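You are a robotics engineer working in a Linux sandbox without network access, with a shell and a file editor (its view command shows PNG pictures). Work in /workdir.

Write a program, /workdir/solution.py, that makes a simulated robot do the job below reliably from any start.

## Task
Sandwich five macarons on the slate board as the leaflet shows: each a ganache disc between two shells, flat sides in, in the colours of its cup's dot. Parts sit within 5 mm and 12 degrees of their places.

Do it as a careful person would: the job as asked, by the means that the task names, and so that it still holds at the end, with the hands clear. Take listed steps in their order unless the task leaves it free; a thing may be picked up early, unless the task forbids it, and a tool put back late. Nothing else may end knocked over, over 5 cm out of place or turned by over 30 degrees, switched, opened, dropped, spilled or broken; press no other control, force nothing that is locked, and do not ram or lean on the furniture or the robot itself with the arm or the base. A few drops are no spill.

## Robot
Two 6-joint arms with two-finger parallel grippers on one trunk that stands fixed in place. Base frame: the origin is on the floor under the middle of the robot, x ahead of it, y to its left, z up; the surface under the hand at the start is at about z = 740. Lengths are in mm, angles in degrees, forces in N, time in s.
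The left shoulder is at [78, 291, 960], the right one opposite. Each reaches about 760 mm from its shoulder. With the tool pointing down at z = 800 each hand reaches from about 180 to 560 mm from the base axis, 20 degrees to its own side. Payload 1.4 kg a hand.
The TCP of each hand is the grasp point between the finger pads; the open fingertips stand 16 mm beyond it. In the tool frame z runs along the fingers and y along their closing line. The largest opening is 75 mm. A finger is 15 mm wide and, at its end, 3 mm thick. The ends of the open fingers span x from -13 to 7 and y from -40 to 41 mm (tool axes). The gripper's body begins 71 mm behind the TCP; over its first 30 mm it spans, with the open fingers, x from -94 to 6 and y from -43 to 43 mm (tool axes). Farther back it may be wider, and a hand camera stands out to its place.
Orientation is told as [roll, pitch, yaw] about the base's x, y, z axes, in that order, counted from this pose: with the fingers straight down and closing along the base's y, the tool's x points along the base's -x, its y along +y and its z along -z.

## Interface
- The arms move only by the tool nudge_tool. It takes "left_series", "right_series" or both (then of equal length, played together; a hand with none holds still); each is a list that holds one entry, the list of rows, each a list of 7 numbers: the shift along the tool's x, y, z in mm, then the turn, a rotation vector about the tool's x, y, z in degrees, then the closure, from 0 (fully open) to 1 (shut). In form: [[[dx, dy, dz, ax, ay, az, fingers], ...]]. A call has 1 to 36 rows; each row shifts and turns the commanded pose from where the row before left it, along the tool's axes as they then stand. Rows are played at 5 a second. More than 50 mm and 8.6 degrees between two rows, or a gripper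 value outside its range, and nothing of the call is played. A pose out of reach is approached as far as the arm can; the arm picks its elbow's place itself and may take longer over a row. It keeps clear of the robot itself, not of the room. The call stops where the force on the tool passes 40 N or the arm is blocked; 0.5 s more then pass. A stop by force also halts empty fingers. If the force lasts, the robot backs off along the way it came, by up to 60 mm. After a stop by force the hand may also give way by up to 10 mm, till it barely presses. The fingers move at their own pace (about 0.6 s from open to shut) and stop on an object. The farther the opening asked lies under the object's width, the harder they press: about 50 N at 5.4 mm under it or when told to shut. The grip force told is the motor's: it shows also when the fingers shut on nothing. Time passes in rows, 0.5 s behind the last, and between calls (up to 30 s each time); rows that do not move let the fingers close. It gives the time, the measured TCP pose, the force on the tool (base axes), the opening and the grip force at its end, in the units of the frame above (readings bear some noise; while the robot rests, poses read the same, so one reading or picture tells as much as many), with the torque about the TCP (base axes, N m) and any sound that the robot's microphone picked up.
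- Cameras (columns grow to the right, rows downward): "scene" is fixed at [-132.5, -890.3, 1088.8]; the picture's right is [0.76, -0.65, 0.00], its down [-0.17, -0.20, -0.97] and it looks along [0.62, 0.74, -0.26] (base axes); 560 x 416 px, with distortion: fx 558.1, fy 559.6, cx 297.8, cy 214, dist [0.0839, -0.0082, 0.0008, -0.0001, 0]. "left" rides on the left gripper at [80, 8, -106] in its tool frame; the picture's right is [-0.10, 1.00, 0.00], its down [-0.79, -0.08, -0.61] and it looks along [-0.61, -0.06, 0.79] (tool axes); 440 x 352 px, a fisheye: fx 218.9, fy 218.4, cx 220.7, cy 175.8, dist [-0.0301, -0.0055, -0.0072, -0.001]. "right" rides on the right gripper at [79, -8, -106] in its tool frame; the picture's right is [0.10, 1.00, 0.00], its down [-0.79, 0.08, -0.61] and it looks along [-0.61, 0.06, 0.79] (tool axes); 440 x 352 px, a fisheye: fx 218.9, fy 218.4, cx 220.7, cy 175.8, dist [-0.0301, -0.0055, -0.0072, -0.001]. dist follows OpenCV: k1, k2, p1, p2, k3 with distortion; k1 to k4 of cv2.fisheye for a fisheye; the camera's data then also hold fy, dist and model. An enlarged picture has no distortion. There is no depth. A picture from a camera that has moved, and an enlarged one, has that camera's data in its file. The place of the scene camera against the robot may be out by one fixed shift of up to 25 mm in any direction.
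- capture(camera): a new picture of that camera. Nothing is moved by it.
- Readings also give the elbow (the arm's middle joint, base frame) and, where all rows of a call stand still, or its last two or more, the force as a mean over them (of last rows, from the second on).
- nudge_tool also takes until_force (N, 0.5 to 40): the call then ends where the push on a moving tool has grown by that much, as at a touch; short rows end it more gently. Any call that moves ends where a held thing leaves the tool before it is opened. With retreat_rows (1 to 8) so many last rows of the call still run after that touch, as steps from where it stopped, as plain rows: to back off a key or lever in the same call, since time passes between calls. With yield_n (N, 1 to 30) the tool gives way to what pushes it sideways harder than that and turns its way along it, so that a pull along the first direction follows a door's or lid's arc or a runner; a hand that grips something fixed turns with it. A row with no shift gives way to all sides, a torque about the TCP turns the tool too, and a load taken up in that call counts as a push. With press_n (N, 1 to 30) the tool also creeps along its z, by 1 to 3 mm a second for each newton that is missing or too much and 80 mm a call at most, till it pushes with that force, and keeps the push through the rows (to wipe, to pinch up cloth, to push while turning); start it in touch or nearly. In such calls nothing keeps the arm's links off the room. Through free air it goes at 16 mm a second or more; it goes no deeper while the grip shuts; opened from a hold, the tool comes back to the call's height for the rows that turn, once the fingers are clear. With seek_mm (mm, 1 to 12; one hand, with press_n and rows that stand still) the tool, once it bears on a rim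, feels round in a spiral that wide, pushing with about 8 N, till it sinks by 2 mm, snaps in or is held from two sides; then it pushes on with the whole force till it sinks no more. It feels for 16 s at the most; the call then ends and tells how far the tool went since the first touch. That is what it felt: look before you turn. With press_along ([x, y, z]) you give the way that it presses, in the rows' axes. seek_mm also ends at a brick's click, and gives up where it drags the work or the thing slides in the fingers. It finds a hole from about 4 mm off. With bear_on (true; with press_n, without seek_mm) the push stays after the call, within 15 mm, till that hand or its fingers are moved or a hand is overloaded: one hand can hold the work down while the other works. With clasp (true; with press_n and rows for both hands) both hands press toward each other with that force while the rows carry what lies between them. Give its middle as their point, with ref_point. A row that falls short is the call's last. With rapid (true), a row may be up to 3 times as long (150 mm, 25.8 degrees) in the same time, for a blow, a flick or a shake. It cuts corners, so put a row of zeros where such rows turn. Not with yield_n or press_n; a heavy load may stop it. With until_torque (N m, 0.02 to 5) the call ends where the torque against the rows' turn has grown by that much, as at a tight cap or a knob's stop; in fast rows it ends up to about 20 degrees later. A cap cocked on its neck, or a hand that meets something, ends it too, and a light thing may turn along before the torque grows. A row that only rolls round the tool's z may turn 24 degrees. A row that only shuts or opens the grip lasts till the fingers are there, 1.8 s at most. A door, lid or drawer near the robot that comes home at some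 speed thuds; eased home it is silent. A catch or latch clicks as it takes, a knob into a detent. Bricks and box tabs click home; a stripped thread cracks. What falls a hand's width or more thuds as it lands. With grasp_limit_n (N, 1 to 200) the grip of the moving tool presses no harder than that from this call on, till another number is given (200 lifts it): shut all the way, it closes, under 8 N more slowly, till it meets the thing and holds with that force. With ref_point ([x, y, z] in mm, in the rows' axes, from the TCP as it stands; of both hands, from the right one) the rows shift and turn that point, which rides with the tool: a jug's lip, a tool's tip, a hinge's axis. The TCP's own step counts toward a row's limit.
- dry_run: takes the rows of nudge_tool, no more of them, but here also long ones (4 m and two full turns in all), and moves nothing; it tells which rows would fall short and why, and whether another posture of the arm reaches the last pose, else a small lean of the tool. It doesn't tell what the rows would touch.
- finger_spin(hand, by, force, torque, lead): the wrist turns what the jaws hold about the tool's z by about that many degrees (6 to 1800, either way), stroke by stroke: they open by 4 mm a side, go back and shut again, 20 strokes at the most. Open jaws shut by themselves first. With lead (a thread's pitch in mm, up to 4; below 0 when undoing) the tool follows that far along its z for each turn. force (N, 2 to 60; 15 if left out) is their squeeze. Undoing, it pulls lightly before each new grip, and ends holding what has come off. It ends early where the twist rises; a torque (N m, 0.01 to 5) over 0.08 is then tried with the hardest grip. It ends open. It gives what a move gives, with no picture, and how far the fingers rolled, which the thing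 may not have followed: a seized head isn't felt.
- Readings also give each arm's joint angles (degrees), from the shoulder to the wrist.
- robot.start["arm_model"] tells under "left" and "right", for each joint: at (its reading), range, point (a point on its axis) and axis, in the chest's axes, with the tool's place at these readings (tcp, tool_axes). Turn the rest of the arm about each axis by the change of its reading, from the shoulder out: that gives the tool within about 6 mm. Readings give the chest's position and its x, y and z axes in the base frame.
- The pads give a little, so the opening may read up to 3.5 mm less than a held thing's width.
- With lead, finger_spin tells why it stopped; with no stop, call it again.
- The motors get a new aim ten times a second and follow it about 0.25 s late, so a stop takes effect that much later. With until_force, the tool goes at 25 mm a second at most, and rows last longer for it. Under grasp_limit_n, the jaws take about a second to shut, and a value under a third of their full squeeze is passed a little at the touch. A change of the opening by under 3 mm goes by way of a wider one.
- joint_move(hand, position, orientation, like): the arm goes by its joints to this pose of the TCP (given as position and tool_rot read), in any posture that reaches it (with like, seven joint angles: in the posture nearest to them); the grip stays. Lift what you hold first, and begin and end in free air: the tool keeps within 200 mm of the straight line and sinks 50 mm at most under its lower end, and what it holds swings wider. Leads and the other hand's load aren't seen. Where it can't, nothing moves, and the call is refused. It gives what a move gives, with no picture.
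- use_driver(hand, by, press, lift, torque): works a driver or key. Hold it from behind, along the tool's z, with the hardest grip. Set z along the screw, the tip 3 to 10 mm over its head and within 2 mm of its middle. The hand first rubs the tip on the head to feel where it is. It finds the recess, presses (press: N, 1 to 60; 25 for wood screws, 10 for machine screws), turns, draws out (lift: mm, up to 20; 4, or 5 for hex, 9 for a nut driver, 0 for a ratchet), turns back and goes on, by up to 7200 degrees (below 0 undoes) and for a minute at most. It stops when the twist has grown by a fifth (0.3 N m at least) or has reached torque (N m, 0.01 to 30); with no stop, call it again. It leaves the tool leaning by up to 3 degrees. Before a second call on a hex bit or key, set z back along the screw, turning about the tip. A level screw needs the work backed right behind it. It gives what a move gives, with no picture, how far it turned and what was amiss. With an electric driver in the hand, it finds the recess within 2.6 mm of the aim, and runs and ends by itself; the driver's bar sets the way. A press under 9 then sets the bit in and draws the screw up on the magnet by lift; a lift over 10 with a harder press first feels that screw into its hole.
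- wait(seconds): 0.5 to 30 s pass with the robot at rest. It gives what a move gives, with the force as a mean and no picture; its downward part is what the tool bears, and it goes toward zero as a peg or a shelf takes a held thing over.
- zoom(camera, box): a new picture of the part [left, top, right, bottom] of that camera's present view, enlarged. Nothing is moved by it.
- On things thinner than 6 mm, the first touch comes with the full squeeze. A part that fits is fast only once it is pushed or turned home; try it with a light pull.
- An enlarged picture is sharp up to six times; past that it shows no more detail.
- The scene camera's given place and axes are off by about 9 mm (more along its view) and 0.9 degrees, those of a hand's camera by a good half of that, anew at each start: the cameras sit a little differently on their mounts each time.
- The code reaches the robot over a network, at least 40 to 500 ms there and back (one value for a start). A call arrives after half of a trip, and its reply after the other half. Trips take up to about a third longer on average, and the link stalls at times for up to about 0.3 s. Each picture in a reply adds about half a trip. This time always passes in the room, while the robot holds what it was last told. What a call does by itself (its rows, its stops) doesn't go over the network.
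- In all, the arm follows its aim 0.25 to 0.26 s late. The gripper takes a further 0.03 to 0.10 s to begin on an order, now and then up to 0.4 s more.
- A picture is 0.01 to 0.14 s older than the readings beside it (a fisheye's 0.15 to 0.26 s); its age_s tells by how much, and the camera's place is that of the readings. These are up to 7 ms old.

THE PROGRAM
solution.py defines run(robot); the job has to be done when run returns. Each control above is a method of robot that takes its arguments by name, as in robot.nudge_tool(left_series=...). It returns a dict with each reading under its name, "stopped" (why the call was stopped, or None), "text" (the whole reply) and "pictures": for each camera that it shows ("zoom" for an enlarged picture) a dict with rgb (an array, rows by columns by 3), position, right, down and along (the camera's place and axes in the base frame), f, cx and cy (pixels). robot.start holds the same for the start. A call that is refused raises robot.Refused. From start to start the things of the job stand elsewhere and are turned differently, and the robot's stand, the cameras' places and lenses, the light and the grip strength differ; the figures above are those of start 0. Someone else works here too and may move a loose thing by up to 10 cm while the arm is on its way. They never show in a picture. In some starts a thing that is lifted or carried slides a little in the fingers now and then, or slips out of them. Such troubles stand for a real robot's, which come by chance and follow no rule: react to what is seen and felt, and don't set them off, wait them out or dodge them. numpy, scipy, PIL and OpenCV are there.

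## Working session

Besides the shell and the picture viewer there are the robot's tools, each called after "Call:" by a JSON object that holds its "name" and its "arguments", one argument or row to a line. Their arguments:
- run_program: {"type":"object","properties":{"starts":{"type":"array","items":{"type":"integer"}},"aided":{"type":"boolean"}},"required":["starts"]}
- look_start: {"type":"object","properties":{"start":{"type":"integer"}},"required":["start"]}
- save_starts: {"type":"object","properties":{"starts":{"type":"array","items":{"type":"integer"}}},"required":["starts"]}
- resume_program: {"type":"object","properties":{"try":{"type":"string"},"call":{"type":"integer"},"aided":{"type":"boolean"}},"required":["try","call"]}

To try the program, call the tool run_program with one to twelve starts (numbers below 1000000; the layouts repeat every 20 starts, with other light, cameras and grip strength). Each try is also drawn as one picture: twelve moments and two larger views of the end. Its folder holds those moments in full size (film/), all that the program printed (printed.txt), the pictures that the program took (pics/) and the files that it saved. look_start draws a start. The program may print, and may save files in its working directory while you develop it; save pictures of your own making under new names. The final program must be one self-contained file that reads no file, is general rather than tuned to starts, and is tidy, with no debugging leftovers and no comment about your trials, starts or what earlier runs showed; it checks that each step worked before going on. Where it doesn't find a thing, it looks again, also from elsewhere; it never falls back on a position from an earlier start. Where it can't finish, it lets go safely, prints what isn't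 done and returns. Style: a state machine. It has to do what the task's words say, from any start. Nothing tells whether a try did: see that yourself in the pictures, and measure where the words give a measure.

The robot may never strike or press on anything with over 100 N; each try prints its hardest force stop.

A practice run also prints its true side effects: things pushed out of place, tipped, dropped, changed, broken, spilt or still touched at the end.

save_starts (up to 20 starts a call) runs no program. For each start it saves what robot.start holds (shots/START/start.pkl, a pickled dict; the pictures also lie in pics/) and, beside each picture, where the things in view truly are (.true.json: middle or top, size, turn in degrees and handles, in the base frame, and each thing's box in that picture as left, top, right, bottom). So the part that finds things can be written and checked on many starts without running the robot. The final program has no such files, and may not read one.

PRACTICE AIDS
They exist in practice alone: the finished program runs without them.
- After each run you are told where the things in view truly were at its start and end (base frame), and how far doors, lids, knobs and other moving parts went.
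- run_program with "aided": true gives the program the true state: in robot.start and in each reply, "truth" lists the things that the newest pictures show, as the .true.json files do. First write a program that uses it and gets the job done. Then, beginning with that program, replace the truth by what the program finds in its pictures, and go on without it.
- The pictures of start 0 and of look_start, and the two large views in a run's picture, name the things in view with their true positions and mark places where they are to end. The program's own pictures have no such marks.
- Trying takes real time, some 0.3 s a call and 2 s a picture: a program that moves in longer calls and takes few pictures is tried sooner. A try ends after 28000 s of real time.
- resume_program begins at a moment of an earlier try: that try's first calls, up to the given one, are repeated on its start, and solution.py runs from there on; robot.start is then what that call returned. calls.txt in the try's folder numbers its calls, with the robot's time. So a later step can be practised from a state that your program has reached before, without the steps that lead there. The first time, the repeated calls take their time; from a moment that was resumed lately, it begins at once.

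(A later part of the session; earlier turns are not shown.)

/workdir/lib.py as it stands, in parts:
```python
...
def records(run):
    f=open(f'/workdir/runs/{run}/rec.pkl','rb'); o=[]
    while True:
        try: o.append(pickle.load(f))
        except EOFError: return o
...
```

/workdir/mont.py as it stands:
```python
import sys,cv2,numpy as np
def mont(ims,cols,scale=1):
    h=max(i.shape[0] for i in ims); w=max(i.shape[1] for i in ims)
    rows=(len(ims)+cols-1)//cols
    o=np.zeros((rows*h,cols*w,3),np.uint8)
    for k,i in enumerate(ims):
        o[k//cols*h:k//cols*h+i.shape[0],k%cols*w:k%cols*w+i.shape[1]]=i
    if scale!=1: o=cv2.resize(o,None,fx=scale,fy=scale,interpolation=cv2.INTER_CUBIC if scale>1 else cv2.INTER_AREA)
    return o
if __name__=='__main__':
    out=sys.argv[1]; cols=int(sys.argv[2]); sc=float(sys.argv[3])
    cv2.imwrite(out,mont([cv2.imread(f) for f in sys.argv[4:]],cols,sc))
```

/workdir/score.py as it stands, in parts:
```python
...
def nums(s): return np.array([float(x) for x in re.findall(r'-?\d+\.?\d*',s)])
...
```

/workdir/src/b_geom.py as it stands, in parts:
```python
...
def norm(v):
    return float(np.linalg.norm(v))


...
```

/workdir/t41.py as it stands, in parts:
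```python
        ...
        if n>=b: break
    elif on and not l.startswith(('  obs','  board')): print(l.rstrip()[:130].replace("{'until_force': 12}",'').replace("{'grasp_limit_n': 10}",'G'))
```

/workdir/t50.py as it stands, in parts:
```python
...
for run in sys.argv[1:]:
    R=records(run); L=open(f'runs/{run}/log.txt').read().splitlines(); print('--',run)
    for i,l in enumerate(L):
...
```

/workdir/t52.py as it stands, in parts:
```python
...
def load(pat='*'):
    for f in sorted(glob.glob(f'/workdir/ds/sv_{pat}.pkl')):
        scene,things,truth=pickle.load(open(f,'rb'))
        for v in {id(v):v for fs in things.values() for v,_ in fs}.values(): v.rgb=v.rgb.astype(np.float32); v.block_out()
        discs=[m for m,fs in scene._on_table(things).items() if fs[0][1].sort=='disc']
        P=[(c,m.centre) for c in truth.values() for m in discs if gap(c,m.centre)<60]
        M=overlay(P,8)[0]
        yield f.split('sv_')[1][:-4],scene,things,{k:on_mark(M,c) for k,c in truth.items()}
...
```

```bash
cd /workdir && cat > story.py <<'E'
# log lines of the episodes (CHOOSE to CHOOSE) that match, with the truth of that colour at each picture
from lib import *
np.set_printoptions(precision=0)
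run,pat=sys.argv[1:3]; sel=eval('slice(%s)'%sys.argv[3]) if len(sys.argv)>3 else slice(None)
run=run.replace('_','_start'); R=records(run); L=open(f'runs/{run}/log.txt').read().split('== CHOOSE')
E=[e for e in L if '\n  plan '+pat in e][sel]
for e in E:
    for l in e.splitlines()[1:]:
        if l.startswith(' pic'):
            T=[t for t in R[int(l.split()[1])][2].get('truth',[]) if t['name'].startswith(pat.split()[0])]
            l+=' '+' '.join('%s t%d'%(np.array(t['centre']),t['tilt']) for t in T)
        if l.startswith('  board') or l.startswith('  held '): continue
        if l.startswith('  obs'): l=l.split('drift')[0]
        print(l.replace("{'until_force': 12}",'uf').replace("{'grasp_limit_n': 10}",'grip').replace('{} ','')[:170])
E
python3 story.py 018_51 "yellow lower" 0,1; python3 story.py 018_51 "yellow upper" 0,3
```

```text
  plan yellow lower shell left 15.0 None 1.0940915833915275
== APPROACH yellow lower shell
 move l 12 t 94.2 F [2.2, 0.1, -1.0] w 54.1 0.1  
   to [284.7 257.4 805. ] -56 15 miss [-0.8 -1.1  0.9]
 pic 62 zoom left [279. 171. 749.] t180 [275. 248. 749.] t0
  obs ['yell -0.8', 'blul 0.2', 'greu -1.0', 'yelu 0.0', 'puru -1.0', 'bluu -0.4'] 7 
 move l 5 t 96.1 F [-0.4, 0.2, 0.5] w 54.1 0.1  
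   to [281.2 255.5 758.6] -56 15 miss [-0.6  1.7 -0.2]
 pic 64 zoom left [279. 171. 749.] t180 [275. 248. 749.] t0
  obs ['yell -0.3', 'blul 1.0', 'yelu 0.0'] 3 
== GRASP yellow lower shell
 move l 3 uf t 97.5 F [-0.7, 0.6, 1.3] w 54.1 0.1  
   to [281.2 255.5 752.4] -56 15 miss [ 0.2  0.  -0.2]
 move l 2 uf t 98.5 F [-1.9, -0.6, 1.9] w 54.1 0.0  
   to [281.2 255.5 749.4] -56 15 miss [-1.1  0.1 -0.6]
 move l 2 grip t 100.7 F [0.1, 0.1, 0.9] w 38.4 15.0  
== CARRY yellow lower shell
 move l 5 t 102.3 F [0.6, 0.1, -0.3] w 38.4 14.5  
   to [281.1 254.9 805. ] -56 15 miss [0.6 0.3 0.3]
 move l 14 t 105.7 F [-1.4, 4.2, -0.1] w 38.4 14.1  
   to [ 395.3 -126.4  805. ] -52 15 miss [-1.2  0.  -1.3]
== AIM yellow lower shell
 pic 70 zoom left [279. 171. 749.] t180 [ 387. -133.  805.] t1
  obs [] 4 
== CLOSE_IN yellow lower shell
 move l 4 t 107.3 F [-2.0, 3.1, -0.1] w 38.4 14.2  
   to [ 394.6 -127.2  769.5] -52 15 miss [-0.6 -0.4 -0.1]
 pic 72 zoom left [279. 171. 749.] t180 [ 388. -134.  770.] t1
  obs [] 6 
== SET_DOWN yellow lower shell
 move l 2 uf t 109.1 F [2.3, -1.3, 1.6] w 38.4 12.8  
   to [ 394.3 -127.6  763.2] -52 15 miss [-1.2  3.1 -1.6]
 move l 2 uf t 110.1 F [-2.2, 4.9, 2.3] w 38.4 12.2  
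   to [ 394.3 -127.6  760.2] -52 15 miss [ 1.5 -2.7  1.4]
 move l 2 uf t 111.1 F [1.9, -1.4, 6.8] w 38.4 12.3  
   to [ 394.3 -127.6  758.2] -52 15 miss [ 2.2 -2.3  3.3]
 pic 76 zoom left [279. 171. 749.] t180 [ 390. -138.  764.] t10
  obs [] 5 
  rests [ 3.4 -4.1  3. ] by grip [ 3.3 -3.9  3.1] ('TRUE', (array([ 3.5, -6.4,  4.3]), 10))
 move l 3 t 112.6 F [-0.8, 1.7, -1.3] w 38.4 12.1  
   to [ 396.5 -130.3  775.4] -52 16 miss [-1.1  0.8 -3.9]
== CLOSE_IN yellow lower shell
 move l 2 t 113.7 F [2.2, -2.7, -1.0] w 38.4 12.0  
   to [ 393.1 -126.2  768.4] -52 15 miss [-0.9  0.4 -2. ]
 pic 79 zoom left [279. 171. 749.] t180 [ 386. -133.  767.] t8
  obs [] 7 
== SET_DOWN yellow lower shell
 move l 2 uf t 114.9 F [-0.5, 1.4, -0.4] w 38.4 12.4  
   to [ 393.  -125.5  762.5] -52 15 miss [ 0.3 -0.9  1.9]
 move l 2 uf t 115.9 F [1.4, -1.1, 0.8] w 38.4 12.0  
   to [ 393.  -125.5  759.5] -52 15 miss [0.7 0.8 1.1]
 move l 3 uf t 117.2 F [1.6, -1.2, 4.8] w 38.4 12.9  
   to [ 393.  -125.5  757.5] -52 15 miss [ 1.  -1.9  2.4]
 pic 83 zoom left [279. 171. 749.] t180 [ 388. -136.  763.] t10
  obs [] 5 
  rests [ 1.6 -2.6  1.9] by grip [ 1.5 -2.4  2.1] ('TRUE', (array([ 1.5, -4.4,  3.3]), 10))
 move l 3 t 118.6 F [2.6, -3.2, -0.9] w 38.4 12.2  
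   to [ 394.4 -127.8  774.9] -52 16 miss [ 0.2  0.2 -2.5]
== CLOSE_IN yellow lower shell
 move l 2 t 119.6 F [-2.7, 2.5, 1.1] w 38.4 12.4  
   to [ 392.7 -125.2  769.1] -52 15 miss [-0.4  1.9 -0.3]
 pic 86 zoom left [279. 171. 749.] t180 [ 385. -132.  771.] t9
  obs [] 7 
== SET_DOWN yellow lower shell
 move l 3 uf t 121.1 F [0.1, -0.4, 0.2] w 38.4 12.3  
   to [ 392.8 -125.1  763.3] -52 15 miss [ 0.7 -0.1  0.8]
 move l 3 uf t 122.3 F [2.3, -2.2, 3.3] w 38.4 12.4  
   to [ 392.8 -125.1  760.3] -52 15 miss [ 0.2 -0.   0.9]
 move l 3 uf t 123.5 F [-2.5, 3.4, 2.9] w 38.4 12.6  
   to [ 392.8 -125.1  758.3] -52 15 miss [-0.4 -0.6  1.8]
 move l 2 uf t 124.5 F [0.6, 1.1, 11.3] w 38.8 12.2  
   to [ 392.8 -125.1  757.3] -52 15 miss [0.7 0.  1.6]
 pic 91 zoom left [279. 171. 749.] t180 [ 387. -133.  762.] t10
  obs [] 6 
  rests [0.1 0.6 2.6] by grip [0.3 0.1 2.2] ('TRUE', (array([ 0.5, -1.4,  2.3]), 10))
== RELEASE yellow lower shell
 move l 2 grip t 125.9 F [-0.9, -1.4, 9.1] w 50.3 0.0  
 move l 5 t 127.5 F [-0.3, -0.2, -0.5] w 50.7 0.1  
   to [ 391.9 -126.7  805. ] -52 15 miss [-0.8  2.3 -6.5]
== CHECK yellow lower shell
 pic 94 zoom left [279. 171. 749.] t180 [ 387. -133.  763.] t10
  obs ['yell -0.9'] 8 
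== SWAP yellow lower shell
 move l 2 t 128.8 F [2.1, -3.4, -0.3] w 50.7 0.1  
   to [ 389.3 -124.   805. ] -52 14 miss [ 0.8 -0.9  1.9]
  plan yellow upper shell left 15.0 [488.  141.5 749. ] 2.6505417644805433
== APPROACH yellow upper shell
 move l 15 t 132.7 F [-2.4, 3.4, -0.3] w 53.4 0.0  
   to [ 396.2 -128.7  805. ] -52 15 miss [-0.5 -0.2  1.3]
 pic 97 zoom left [279. 171. 749.] t180 [ 387. -133.  763.] t10
  obs ['carg -0.7', 'yelu -1.0'] 7 
 move l 18 t 137.1 F [-0.4, 0.5, 0.7] w 53.4 0.0  
   to [ 397.1 -130.2  769.7] -52 15 miss [-0.5  0.7 -1.7]
 pic 99 zoom left [279. 171. 749.] t180 [ 387. -133.  763.] t10
  obs ['yelu -1.0'] 8 
== GRASP yellow upper shell
 move l 2 uf t 138.4 F [3.1, -3.3, -0.5] w 53.4 0.1  
   to [ 396.7 -129.5  761.8] -52 15 miss [ 0.4  0.6 -1.5]
 move l 2 uf t 139.4 F [2.6, -3.2, -1.4] w 53.4 0.0  
   to [ 396.7 -129.5  758.8] -52 15 miss [-0.3 -0.6  0.3]
 move l 2 uf t 140.5 F [-0.1, -1.1, -0.5] w 53.4 0.0  
   to [ 396.7 -129.5  757.8] -52 15 miss [ 0.3 -0.1  1.1]
 move l 2 grip t 142.4 F [-3.0, 3.5, 0.8] w 48.3 11.9  
 move l 2 grip t 144.1 F [2.9, -4.2, -0.3] w 53.4 0.0  
== SEEK_PART yellow upper shell
 move l 18 t 148.3 F [-0.3, -1.5, -0.2] w 53.4 0.0  
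   to [ 397.1 -129.   805. ] -52 15 miss [ 1.4 -1.2  5.4]
 move l 16 t 152.1 F [2.5, -2.4, 0.1] w 75.1 0.1  
   to [ 399.1 -132.5  855. ] -52 25 miss [-0.3  0.9 -3.6]
 pic 107 capture left [279. 171. 749.] t180 [ 387. -133.  763.] t10
  obs ['carg -0.7', 'yelu -1.0'] 11 
  plan yellow upper shell left 15.0 [488.  141.5 749. ] 2.6505417644805433
== APPROACH yellow upper shell
 move l 16 t 156.3 F [-0.1, 0.4, 1.0] w 54.1 0.0  
   to [ 396.7 -129.5  805. ] -52 15 miss [-0.1 -1.1  0.8]
 pic 109 zoom left [279. 171. 749.] t180 [ 387. -133.  763.] t10
  obs ['carg -0.7', 'yelu -1.0'] 8 
 move l 17 t 160.7 F [2.6, -2.3, -1.0] w 54.1 0.1  
   to [ 396.4 -130.1  770. ] -52 15 miss [-2.   3.2 -7.6]
 pic 111 zoom left [279. 171. 749.] t180 [ 387. -133.  763.] t10
  obs ['yelu -1.0'] 9 
== GRASP yellow upper shell
 move l 3 uf t 162.1 F [1.1, -1.7, 0.9] w 54.1 0.1  
   to [ 397.1 -130.4  759.6] -52 15 miss [ 1.4 -2.3  5.4]
 move l 2 uf t 163.1 F [0.0, -0.4, -0.7] w 54.1 0.0  
   to [ 397.1 -130.4  758.6] -52 15 miss [-0.8  1.9 -1.8]
 move l 2 grip t 164.6 F [-2.8, 3.7, 0.5] w 36.7 1.8 stopped in row 2 (left hand): the held thing left the tool; the commanded pose is now the measured one 
== CARRY yellow upper shell
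 move l 17 t 168.6 F [3.1, -2.9, 0.3] w 0.0 31.3  
   to [ 400.7 -134.3  805. ] -52 16 miss [-2.8  5.7 -6. ]
== SEEK_PART yellow upper shell
 move l 2 t 169.6 F [-2.9, 2.9, 0.1] w 0.0 31.2  
   to [ 398.  -128.5  805. ] -52 15 miss [ 2.7 -3.1  2.2]
 move l 16 t 173.4 F [2.0, -2.2, 0.5] w 75.1 0.1  
   to [ 398.  -128.5  855. ] -52 25 miss [-0.3 -0.1  0.5]
 pic 118 capture left [279. 171. 749.] t180 [ 386. -133.  762.] t6
  obs ['carg -0.7'] 10 
  find yellow upper shell [ 402.7 -138.7  749. ] 1.40 0.05
  plan yellow upper shell left 15.0 [488.  141.5 749. ] 2.6505417644805433
== APPROACH yellow upper shell
 move l 17 t 178.2 F [-0.6, 0.2, -0.8] w 54.1 0.1  
   to [ 396.8 -130.2  805. ] -52 15 miss [-1.8  2.  -4.4]
 pic 120 zoom left [279. 171. 749.] t180 [ 386. -133.  762.] t6
  obs ['yelu -0.8'] 6 
 move l 17 t 182.5 F [-0.7, 0.0, -0.5] w 54.1 0.0  
   to [ 396.7 -130.6  769.1] -52 15 miss [-0.  -0.3  0. ]
 pic 122 zoom left [279. 171. 749.] t180 [ 386. -133.  762.] t6
  obs ['yelu -1.0'] 7 
== GRASP yellow upper shell
 move l 2 uf t 183.7 F [2.3, -3.3, -0.6] w 54.1 0.0  
   to [ 396.2 -130.1  761.1] -52 15 miss [ 1.  -0.3  1.3]
 move l 3 uf t 184.9 F [-0.5, 0.4, 0.3] w 54.1 0.1  
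   to [ 396.2 -130.1  758.1] -52 15 miss [ 1.  -1.2  0.9]
 move l 2 uf t 185.9 F [1.5, -0.3, 0.4] w 54.1 0.0  
   to [ 396.2 -130.1  757.1] -52 15 miss [ 1.9 -2.3  3.4]
 move l 17 t 189.9 F [-2.3, 2.8, 0.6] w 54.1 0.1  
   to [ 398.  -132.3  805. ] -52 16 miss [-2.   2.3 -1.8]
```

```bash
cd /workdir && cat x_hunt.py | head -50; cat > t59.py <<'E'
# misses of fine moves against posture
from lib import *
from score import nums
A=[]
for run in sys.argv[1:]:
    R=[r for r in records(run) if r[0]=='nudge_tool']; i=-1; st=None
    for l in open(f'runs/{run}/log.txt'):
        if l.startswith('=='): st=l.split()[1]
        elif l.startswith(' move'): i+=1; side='left' if l.split()[1]=='l' else 'right'; rows=len(R[i][1][side+'_series'][0]); stop='stopped' in l
        elif l.startswith('   to') and st in('APPROACH','CLOSE_IN','GRASP','CARRY','SET_DOWN','RELEASE') and not stop:
            n=nums(l); q=R[i][2][side+'_joint angles']
            A.append((run,st,side,rows,*n[:8],*q))
pickle.dump(A,open('v/m59.pkl','wb'))
E
python3 t59.py $(ls runs | grep '^01[68]'); cat > t60.py <<'E'
from lib import *
A=pickle.load(open('v/m59.pkl','rb'))
N=np.array([a[3:] for a in A]); st=np.array([a[1] for a in A]); side=np.array([a[2] for a in A])
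miss=np.linalg.norm(N[:,6:9],axis=1); mxy=np.linalg.norm(N[:,6:8],axis=1); el=N[:,9+3]
for name,sel in (('air',np.isin(st,['APPROACH','CLOSE_IN'])&(N[:,3]<800)),('grasp',st=='GRASP')):
  for lo,hi in ((0,30),(30,35),(35,40),(40,45),(45,50),(50,55),(55,60),(60,70),(70,90),(90,140)):
    for s in('left','right'):
        k=sel&(el>=lo)&(el<hi)&(side==s)
        if k.sum()>2: print(name,lo,hi,s[0],k.sum(),'xy',np.percentile(mxy[k],[50,90,100]),'z',np.percentile(np.abs(N[k,8]),[50,90,100]),end=' || ')
    print()
E
python3 t60.py
```

```text
def run(robot):
    h = Hand(robot, 'right')
    cmd = [h.read_pos, h.read_rot]
    def play(rows, tag, **o):
        for row in rows:
            cmd[0] = cmd[0] + cmd[1] @ row[:3]; cmd[1] = cmd[1] @ turn(row[3:6])
        r = robot.nudge_tool(right_series=[[[*map(float, row), 0.0] for row in rows]], **o); show(r, tag)
    def show(r, tag):
        h._note(r)
        dbg(tag, r['clock'], 'e', h.read_pos - cmd[0], np.round(h.angles() - h.chain.inverse(*cmd)[0], 2).tolist(), 'F', r['right_wrist_force'], r['stopped'] or '')
    def goto(p, R, n, rest=0, tag='goto', **o):
        shift, twist = cmd[1].T @ (p - cmd[0]), rotvec(cmd[1].T @ R)
        s = np.linspace(0, 1, n + 1); s = s * s * (3 - 2 * s) if n > 3 else s
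        play([np.r_[turn(twist * a).T @ shift, twist] * (b - a) for a, b in zip(s, s[1:])] + [np.zeros(6)] * rest, tag, **o)
    R = attitude(20., 15.)
    P = np.array([380., -400, 850])
    goto(P + [0, 0, 50], R, 12)
    goto(P, R, 5)
    for i in range(5): show(robot.wait(seconds=0.5), 'wait')
    show(robot.wait(seconds=3), 'wait3')
    for i in range(6): play([np.zeros(6)], 'zero1')
    for n in (2, 3, 5, 10):
        goto(P + [0, 0, 50], R, 5); goto(P, R, 5)
        for i in range(4): play([np.zeros(6)] * n, 'zero%d' % n)
    for n, rest in ((5, 0), (5, 1), (5, 2), (5, 3), (5, 5), (5, 10), (10, 0), (10, 3), (20, 0), (20, 3)):
        for k in range(2):
            goto(P + [0, 0, 50], R, 5, tag='   up'); goto(P, R, n, rest, 'down n%d rest%d' % (n, rest))
    for n, rest in ((2, 0), (2, 2), (5, 0), (5, 2), (10, 0)):
        for k in range(2):
            goto(P + [0, 0, 50], R, 5, tag='   up'); goto(P + [0, 0, 10], R, 5, tag='   mid'); goto(P, R, n, rest, 'last10 n%d rest%d' % (n, rest))
    goto(P + [0, 0, 50], R, 5, tag='   up'); goto(P + [0, 0, 12], R, 5, tag='   mid')
    for k in range(12): goto(P + [0, 0, 11 - k], R, 1, 0, 'step1')

air 30 35 l 4 xy [1.23 3.73 4.58] z [0.5  1.83 2.4 ] || 
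air 35 40 l 13 xy [1.12 2.44 4.35] z [1.1  2.32 3.8 ] || air 35 40 r 4 xy [1.4  2.06 2.08] z [1.55 2.16 2.4 ] || 
air 40 45 l 28 xy [1.58 3.55 5.64] z [1.35 5.   7.6 ] || air 40 45 r 22 xy [1.33 4.66 5.96] z [1.15 5.01 5.9 ] || 
air 45 50 l 23 xy [1.39 2.41 3.34] z [1.   2.96 6.2 ] || air 45 50 r 28 xy [1.36 3.05 5.07] z [0.9  2.37 4.5 ] || 
air 50 55 l 18 xy [1.07 2.5  3.01] z [0.55 2.59 3.8 ] || air 50 55 r 36 xy [1.47 3.07 5.09] z [1.1  3.15 6.7 ] || 
air 55 60 l 17 xy [1.02 2.11 3.33] z [0.9  1.86 2.2 ] || air 55 60 r 28 xy [1.77 6.   8.26] z [0.7  2.69 3.3 ] || 
air 60 70 l 27 xy [1.33 2.71 3.42] z [0.9  1.54 2.6 ] || air 60 70 r 35 xy [1.24 2.03 4.  ] z [0.8  1.66 1.8 ] || 
air 70 90 l 54 xy [1.19 2.3  4.62] z [0.7 2.3 3. ] || air 70 90 r 81 xy [1.04 2.41 4.18] z [0.6 1.4 2.3] || 
air 90 140 l 161 xy [1.14 1.97 4.73] z [0.6 1.3 2.4] || air 90 140 r 399 xy [1.   2.26 5.38] z [0.5 1.3 2.2] || 

grasp 30 35 l 4 xy [0.97 1.47 1.62] z [1.35 4.22 5.3 ] || 
grasp 35 40 l 7 xy [1.35 3.78 4.88] z [2.1 5.5 6.1] || 
grasp 40 45 l 29 xy [1.33 2.21 2.98] z [1.5 3.4 5.4] || grasp 40 45 r 32 xy [1.23 3.38 3.85] z [1.7  3.39 3.9 ] || 
grasp 45 50 l 26 xy [1.32 4.12 6.58] z [1.3 2.6 3.4] || grasp 45 50 r 71 xy [1.   2.82 5.51] z [1.  2.5 5.1] || 
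grasp 50 55 l 27 xy [1.2  1.83 2.61] z [0.8  2.34 2.8 ] || grasp 50 55 r 101 xy [1.12 2.11 5.03] z [0.9 2.2 5.3] || 
grasp 55 60 l 7 xy [0.81 2.24 2.28] z [1.   1.78 1.9 ] || grasp 55 60 r 66 xy [1.12 2.53 5.21] z [1.  2.2 3.8] || 
grasp 60 70 l 35 xy [0.82 1.94 3.2 ] z [0.7  1.88 3.3 ] || grasp 60 70 r 78 xy [0.84 1.84 3.58] z [0.7  2.03 3.2 ] || 
grasp 70 90 l 85 xy [0.86 1.66 4.3 ] z [0.6  1.46 2.7 ] || grasp 70 90 r 174 xy [0.88 1.92 4.44] z [0.6 1.6 3.2] || 
grasp 90 140 l 180 xy [0.8  1.51 2.47] z [0.4  1.11 2.1 ] || grasp 90 140 r 231 xy [0.81 1.43 3.42] z [0.4 1.  1.8] || 
```

```bash
cd /workdir && python3 story.py 018_49 "raspberry" 0,2; python3 story.py 018_49 "caramel" 0,3;  python3 story.py 018_49 "yellow upper" 0,1; python3 story.py 018_49 "purple upper" 0,2
```

```text
  plan raspberry ganache right 15.0 None 0.0
== APPROACH raspberry ganache
 move r 10 t 444.8 F [-4.1, 1.7, -0.4] w 49.5 0.1  
   to [ 537.5 -496.2  805. ] -22 15 miss [ 2.  -0.1  1.1]
 pic 272 zoom right [ 542. -497.  748.] t0
  obs ['chog -1.0', 'carg -1.0', 'rasg -1.0'] 3 
 move r 5 t 447.0 F [0.2, -0.3, 1.8] w 49.5 0.0  
   to [ 537.4 -496.5  758.3] -22 15 miss [-1.7  1.4 -1.5]
 pic 274 zoom right [ 542. -497.  748.] t0
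  obs ['chog -1.0', 'carg -1.0', 'rasg -1.0'] 3 
== GRASP raspberry ganache
 move r 3 uf t 448.7 F [-0.4, 0.8, 1.5] w 49.5 0.1  
   to [ 537.2 -496.3  751.2] -22 15 miss [-1.9  1.8 -1.5]
 move r 2 uf t 449.8 F [-3.3, 1.3, 0.6] w 49.5 0.0  
   to [ 537.2 -496.3  748.2] -22 15 miss [ 2.  -0.5  0.3]
 move r 2 uf t 450.9 F [-3.8, 2.4, -0.2] w 49.5 0.0  
   to [ 537.2 -496.3  747.2] -22 15 miss [-1.4  0.4 -0.7]
 move r 2 grip t 453.2 F [-1.8, 1.1, 3.5] w 35.6 6.0  
== CARRY raspberry ganache
 move r 5 t 454.5 F [0.4, 0.8, -0.5] w 24.1 0.1 stopped in row 3 (right hand): the held thing left the tool; the commanded pose is now the measured one 
   to [ 535.4 -495.4  805. ] -22 14 miss [ -3.3   1.1 -48.6]
== SEEK_PART raspberry ganache
 move r 5 t 456.2 F [-0.3, 0.3, -1.4] w 0.0 0.1  
   to [ 532.1 -494.3  805. ] -22 13 miss [ 2.9 -1.3 -3.5]
 move r 4 t 457.8 F [2.8, -1.6, -0.1] w 74.9 0.1  
   to [ 532.1 -494.3  855. ] -22 25 miss [0.1 1.2 1.5]
 pic 282 capture right [ 541. -497.  748.] t0
  obs ['chog -1.0', 'carg -1.0'] 2 
  find raspberry ganache [ 542. -498.  749.] 1.47 -0.20
  plan raspberry ganache right 15.0 None 0.0
== APPROACH raspberry ganache
 move r 3 t 460.3 F [-3.5, 1.6, -0.4] w 57.1 0.0  
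   to [ 539.1 -496.7  805. ] -22 15 miss [ 1.9  0.9 -1.2]
 pic 284 zoom right [ 541. -497.  748.] t0
  obs ['chog -1.0', 'carg -1.0', 'rasg -1.0'] 3 
 move r 5 t 462.8 F [-0.5, -0.5, -0.2] w 50.8 0.1  
   to [ 537.7 -496.7  758.1] -22 15 miss [-3.7  2.4 -3.3]
 pic 286 zoom right [ 541. -497.  748.] t0
  obs ['chog -1.0', 'carg -1.0', 'rasg -1.0'] 3 
== GRASP raspberry ganache
 move r 2 uf t 464.5 F [-2.7, 0.6, -0.1] w 50.8 0.2  
   to [ 538.1 -496.4  751.1] -22 15 miss [-0.6 -0.2  0.4]
 move r 2 uf t 465.6 F [-3.4, 1.2, 0.1] w 50.8 0.0  
   to [ 538.1 -496.4  748.1] -22 15 miss [-0.5  0.   0.1]
 move r 2 uf t 466.7 F [-3.7, 0.8, 0.4] w 50.8 0.1  
   to [ 538.1 -496.4  747.1] -22 15 miss [ 0.2 -0.1 -0.1]
 move r 2 grip t 468.8 F [-1.2, 1.2, 5.4] w 34.6 3.1  
== CARRY raspberry ganache
 move r 5 t 469.8 F [1.0, 0.7, 0.0] w 20.8 0.0 stopped in row 2 (right hand): the held thing left the tool; the commanded pose is now the measured one 
   to [ 540.2 -496.6  805. ] -22 15 miss [ -0.2  -0.3 -55.1]
== SEEK_PART raspberry ganache
 move r 5 t 471.7 F [-0.4, 0.0, -0.6] w 0.0 0.0  
   to [ 540.  -496.9  805. ] -22 15 miss [-1.7 -0.2 -2.1]
 move r 3 t 473.1 F [3.9, -1.5, 0.0] w 74.6 0.0  
   to [ 540.  -496.9  855. ] -22 25 miss [0.6 0.7 1.7]
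 pic 294 capture right [ 542. -498.  748.] t0
  obs ['chog -1.0', 'carg -1.0'] 2 
  find raspberry ganache [ 543.3 -499.7  749. ] 1.50 -0.22
  plan caramel ganache right 25.0 None 2.4300598460271985
== APPROACH caramel ganache
 move r 30 t 595.5 F [-3.7, 1.4, 0.1] w 49.8 0.0  
   to [ 605.  -496.1  805. ] -20 25 miss [-3.1 -6.  -0.2]
 pic 393 zoom right [ 609. -495.  748.] t0
  obs ['carg -1.0'] 1 
 move r 18 t 600.2 F [1.4, -0.8, 0.3] w 49.8 0.1  
   to [ 604.7 -494.1  759.8] -20 25 miss [-2.1  4.1 -5.1]
 pic 395 zoom right [ 609. -495.  748.] t0
  obs ['carg -1.0'] 1 
== GRASP caramel ganache
 move r 2 uf t 601.7 F [1.9, -0.7, 0.2] w 49.8 0.0  
   to [ 605.3 -493.2  752.8] -20 25 miss [0.1 2.1 0.2]
 move r 2 uf t 602.8 F [-5.3, 1.4, 0.7] w 49.8 0.1  
   to [ 605.3 -493.2  749.8] -20 25 miss [ 3.2 -1.1  2.4]
 move r 2 uf t 603.9 F [3.0, -1.5, -0.8] w 49.8 0.1  
   to [ 605.3 -493.2  748.8] -20 25 miss [0.2 0.8 0.3]
 move r 2 grip t 607.9 F [0.8, -0.2, 0.8] w 0.0 4.2  
 move r 2 grip t 609.2 F [-2.8, 0.7, 0.5] w 50.5 0.0  
== SEEK_PART caramel ganache
 move r 18 t 613.5 F [0.1, -1.2, -0.8] w 50.5 0.1  
   to [ 608.7 -493.5  805. ] -20 26 miss [-3.2  0.9 -4.8]
 move r 17 t 617.6 F [2.7, -1.6, 0.3] w 74.9 0.1  
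   to [ 537.9 -494.2  855. ] -22 25 miss [1.  0.6 0.4]
 pic 403 capture right [ 617. -496.  748.] t0
  obs [] 0 
  find caramel ganache [ 618.9 -497.3  749. ] 1.25 0.07
  plan caramel ganache right 30.0 [ 474.1 -498.4  748. ] 5.738178540024979
== APPROACH caramel ganache
 move r 5 t 621.2 F [-2.8, 1.2, 0.3] w 54.1 0.1  
   to [ 617.7 -497.3  805. ] -4 30 miss [-1.7  1.1  0.5]
 pic 405 zoom right [ 617. -496.  748.] t0
  obs ['carg 0.4'] 1 
 move r 5 t 623.3 F [-0.3, -0.3, 0.5] w 50.8 0.2  
   to [ 615.4 -494.4  760.1] -4 30 miss [-2.2  1.  -3.8]
 pic 407 zoom right [ 617. -496.  748.] t0
  obs ['carg 1.0'] 1 
== GRASP caramel ganache
 move r 3 uf t 625.0 F [-3.9, 0.7, 0.4] w 50.8 0.0  
   to [ 616.6 -495.1  750.9] -4 30 miss [ 0.  -1.4 -1.6]
 move r 3 uf t 626.4 F [2.5, -0.9, -0.1] w 50.8 0.0  
   to [ 616.6 -495.1  747.9] -4 30 miss [-3.8  0.4 -3.5]
 move r 6 t 628.3 F [0.3, 0.4, -1.0] w 50.8 0.0  
   to [ 612.9 -494.7  805. ] -4 30 miss [ 2.6 -1.   2.5]
  plan caramel ganache right 30.0 [ 474.1 -498.4  748. ] 7.377606746648726
== APPROACH caramel ganache
 move r 7 t 632.0 F [-0.7, 0.3, 0.0] w 50.8 0.1  
   to [ 617. -494.  805.] -34 30 miss [ 1.4 -0.6  2.4]
 pic 412 zoom right [ 617. -496.  748.] t0
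  obs ['carg 1.0'] 1 
 move r 5 t 634.1 F [0.1, -0.4, 0.2] w 50.8 0.1  
   to [ 615.6 -493.9  760. ] -34 30 miss [-2.3  2.7 -1.7]
 pic 414 zoom right [ 617. -496.  748.] t0
  obs ['carg 1.0'] 1 
== GRASP caramel ganache
 move r 3 uf t 635.8 F [1.5, 0.0, 0.1] w 50.8 0.1  
   to [ 615.3 -493.5  751.2] -34 30 miss [-1.8  4.7 -4.1]
 move r 5 t 637.5 F [-0.5, 0.9, -1.2] w 50.8 0.1  
   to [ 613.5 -488.7  805. ] -34 30 miss [ 1.5 -1.3  0.4]
  plan yellow upper shell left 15.0 [381.5 128.5 749. ] 2.5996474468777913
 move r 15 t 810.5 F [-0.7, 1.6, -0.6] w 74.9 0.1  
   to [ 265. -443.  965.] -35 0 miss [ 1.1 -3.3 -0.9]
== APPROACH yellow upper shell
 move l 15 t 814.2 F [-1.2, 1.0, 0.5] w 53.1 0.1  
   to [385.7 198.2 805. ] -17 15 miss [-0.8  0.  -1. ]
 pic 508 zoom left [ 464. -180.  759.] t180 [389. 197. 749.] t0
  obs ['yelu -1.0', 'puru -1.0', 'bluu -1.0'] 3 
 move l 5 t 816.3 F [-1.1, -0.2, 0.9] w 53.1 0.1  
   to [385.2 198.3 759.9] -17 15 miss [-0.7  0.4  1.2]
 pic 510 zoom left [ 464. -180.  759.] t180 [389. 197. 749.] t0
  obs ['yelu -1.0', 'puru -1.0', 'bluu -1.0'] 3 
== GRASP yellow upper shell
 move l 3 uf t 818.1 F [0.1, -0.3, 0.1] w 53.1 0.0  
   to [385.5 198.3 751.7] -17 15 miss [-1.2 -0.1  0.3]
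 move l 2 uf t 819.4 F [-0.4, -0.8, 0.8] w 53.1 0.0  
   to [385.5 198.3 748.7] -17 15 miss [ 0.8 -0.1 -0.3]
 move l 2 uf t 820.5 F [-0.3, -0.7, 0.5] w 53.1 0.0  
   to [385.5 198.3 747.7] -17 15 miss [-1.1  0.5 -1. ]
 move l 2 grip t 822.5 F [0.2, -0.5, -0.3] w 38.9 13.8  
== CARRY yellow upper shell
 move l 5 t 824.2 F [0.0, 0.3, -1.4] w 38.9 13.8  
   to [384.6 198.9 805. ] -17 15 miss [ 0.9 -1.3  0.2]
 move l 4 t 825.9 F [-1.7, 0.8, 0.6] w 38.9 14.0  
   to [377.1 130.8 805. ] -28 15 miss [-0.7  0.6 -0.1]
== AIM yellow upper shell
 pic 517 zoom left [ 464. -180.  759.] t180 [381. 130. 808.] t1
  obs ['puru -1.0', 'brou -1.0', 'bluu -1.0'] 6 
== CLOSE_IN yellow upper shell
 move l 5 t 828.0 F [0.7, 0.8, 1.5] w 38.9 13.9  
   to [377.  131.3 755.7] -28 15 miss [ 0.9  1.1 -0.3]
 pic 519 zoom left [ 464. -180.  759.] t180 [382. 129. 759.] t1
  obs ['puru -1.0', 'bluu -1.0'] 3 
== SET_DOWN yellow upper shell
 move l 2 uf t 829.6 F [0.4, -0.7, 0.9] w 38.9 14.0  
   to [377.2 131.3 749.6] -28 15 miss [-1.  -0.7  0.1]
 move l 2 uf t 830.7 F [-2.5, 0.9, 2.0] w 38.9 13.5  
   to [377.2 131.3 746.6] -28 15 miss [-1.3  0.6 -0.4]
 pic 522 zoom left [ 464. -180.  759.] t180 [381. 129. 750.] t1
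  obs ['puru -1.0', 'bluu -1.0'] 3 
  rests [-1.4  1.1  0.8] by grip [-1.3  1.   0.6] ('TRUE', (array([ -0.2,   1.3, -18.6]), 180))
== RELEASE yellow upper shell
 move l 2 grip t 832.5 F [1.0, 0.6, 1.8] w 50.8 0.1  
 move l 5 t 834.2 F [-0.1, -0.5, -0.4] w 50.8 0.0  
   to [377.4 131.1 805. ] -28 15 miss [ 1.1 -0.3  2.1]
== CHECK yellow upper shell
 pic 525 zoom left [ 464. -180.  759.] t180 [381. 129. 749.] t0
  obs ['yelu -1.0', 'puru -1.0', 'brou -1.0', 'bluu -1.0'] 6 
  plan purple upper shell left 15.0 [381.5 128.5 749. ] 2.534656735860823
 move r 13 t 916.9 F [-1.7, 1.9, -0.7] w 74.9 0.0  
   to [ 265. -443.  965.] -35 0 miss [ 1.1 -2.   0.9]
== APPROACH purple upper shell
 move l 17 t 921.0 F [-3.3, 1.0, 0.8] w 54.1 0.0  
   to [519.4 187.7 805. ] -14 15 miss [ 0.1 -0.4  0.6]
 pic 559 zoom left [ 446. -244.  759.] t180 [523. 187. 749.] t0
  obs ['puru -1.0', 'brou -1.0'] 2 
 move l 5 t 923.1 F [0.3, -0.1, 0.6] w 54.1 0.1  
   to [520.1 187.8 759.1] -14 15 miss [0.5 1.4 1.4]
 pic 561 zoom left [ 446. -244.  759.] t180 [523. 187. 749.] t0
  obs ['puru -1.0', 'brou -1.0', 'bluu -1.0'] 3 
== GRASP purple upper shell
 move l 3 uf t 924.8 F [-0.5, 0.9, 1.3] w 54.1 0.0  
   to [520.  187.8 751.1] -14 15 miss [-0.5  0.4 -0.7]
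 move l 2 uf t 925.9 F [0.3, 0.6, 1.1] w 54.1 0.1  
   to [520.  187.8 748.1] -14 15 miss [-0.2 -0.2 -1.1]
 move l 2 grip t 928.0 F [0.0, -0.6, 2.6] w 39.3 12.7  
== CARRY purple upper shell
 move l 5 t 929.7 F [0.5, -0.3, -1.3] w 39.3 13.3  
   to [519.1 188.1 805. ] -14 15 miss [-0.   0.5  0.3]
 move l 6 t 931.6 F [2.2, -1.7, -0.5] w 39.3 13.1  
   to [377.2 130.7 805. ] -28 15 miss [-1.3  2.   2.1]
== AIM purple upper shell
 pic 567 zoom left [ 446. -244.  759.] t180 [379. 130. 810.] t1
  obs ['brou -1.0', 'bluu -1.0'] 5 
== CLOSE_IN purple upper shell
 move l 6 t 934.0 F [0.4, -0.1, 1.4] w 39.3 13.3  
   to [376.8 131.2 755.7] -28 15 miss [ 0.6 -1.2 -0.2]
 pic 569 zoom left [ 446. -244.  759.] t180 [382. 128. 760.] t1
  obs ['bluu -1.0'] 2 
== SET_DOWN purple upper shell
 move l 3 uf t 935.7 F [-0.9, -0.4, 1.3] w 39.3 12.9  
   to [377.1 131.2 749.4] -28 15 miss [ 0.1 -0.5  0.2]
 move l 2 uf t 936.8 F [0.2, -0.2, 0.1] w 39.3 12.7  
   to [377.1 131.2 746.4] -28 15 miss [-0.9 -0.4  0.6]
 pic 572 zoom left [ 446. -244.  759.] t180 [379. 128. 750.] t1
  obs ['bluu -1.0'] 2 
  rests [-0.4 -0.3  1.6] by grip [-0.4 -0.4  1.5] ('TRUE', (array([  0. ,   0.7, -18.6]), 180))
== RELEASE purple upper shell
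 move l 2 grip t 938.5 F [0.3, 0.5, 1.1] w 50.2 0.0  
 move l 5 t 940.2 F [0.7, 0.1, -1.5] w 50.2 0.2  
   to [377.1 129.8 805. ] -28 15 miss [ 0.7 -0.8  0.1]
== CHECK purple upper shell
 pic 575 zoom left [ 446. -244.  759.] t180 [379. 129. 749.] t0
  obs ['puru -1.0', 'brou -1.0', 'bluu -1.0'] 5 
  plan purple upper shell right 15.0 None 0.0055744741017615465
 move l 17 t 946.7 F [-0.8, -1.3, 0.1] w 74.9 0.1  
   to [203. 505. 965.] 55 0 miss [-2.7 -1.7 -0.3]
== APPROACH purple upper shell
 move r 33 t 954.0 F [-2.7, -1.9, 1.1] w 54.1 0.1  
   to [378.1 125.6 805. ] 53 15 miss [ 0.1 -1.7 -0.3]
 pic 578 zoom right [ 446. -244.  759.] t180 [379. 129. 749.] t0
  obs ['puru -1.0', 'brou -1.0', 'bluu -1.0'] 3 
 move r 18 t 958.9 F [0.8, -0.3, 0.4] w 54.1 0.1  
   to [377.7 125.5 759.2] 53 15 miss [ 1.3 -4.1  0.2]
 pic 580 zoom right [ 446. -244.  759.] t180 [379. 129. 749.] t0
  obs ['puru -1.0', 'bluu -1.0'] 2 
== GRASP purple upper shell
 move r 3 uf t 960.6 F [-0.1, 0.7, -0.4] w 54.1 0.1  
   to [377.7 125.4 751.2] 53 15 miss [ 1.  -5.1 -4. ]
 move r 18 t 964.9 F [-0.6, 0.0, -0.8] w 54.1 0.0  
   to [378.7 120.3 805. ] 53 15 miss [1.7 0.7 1.5]
```

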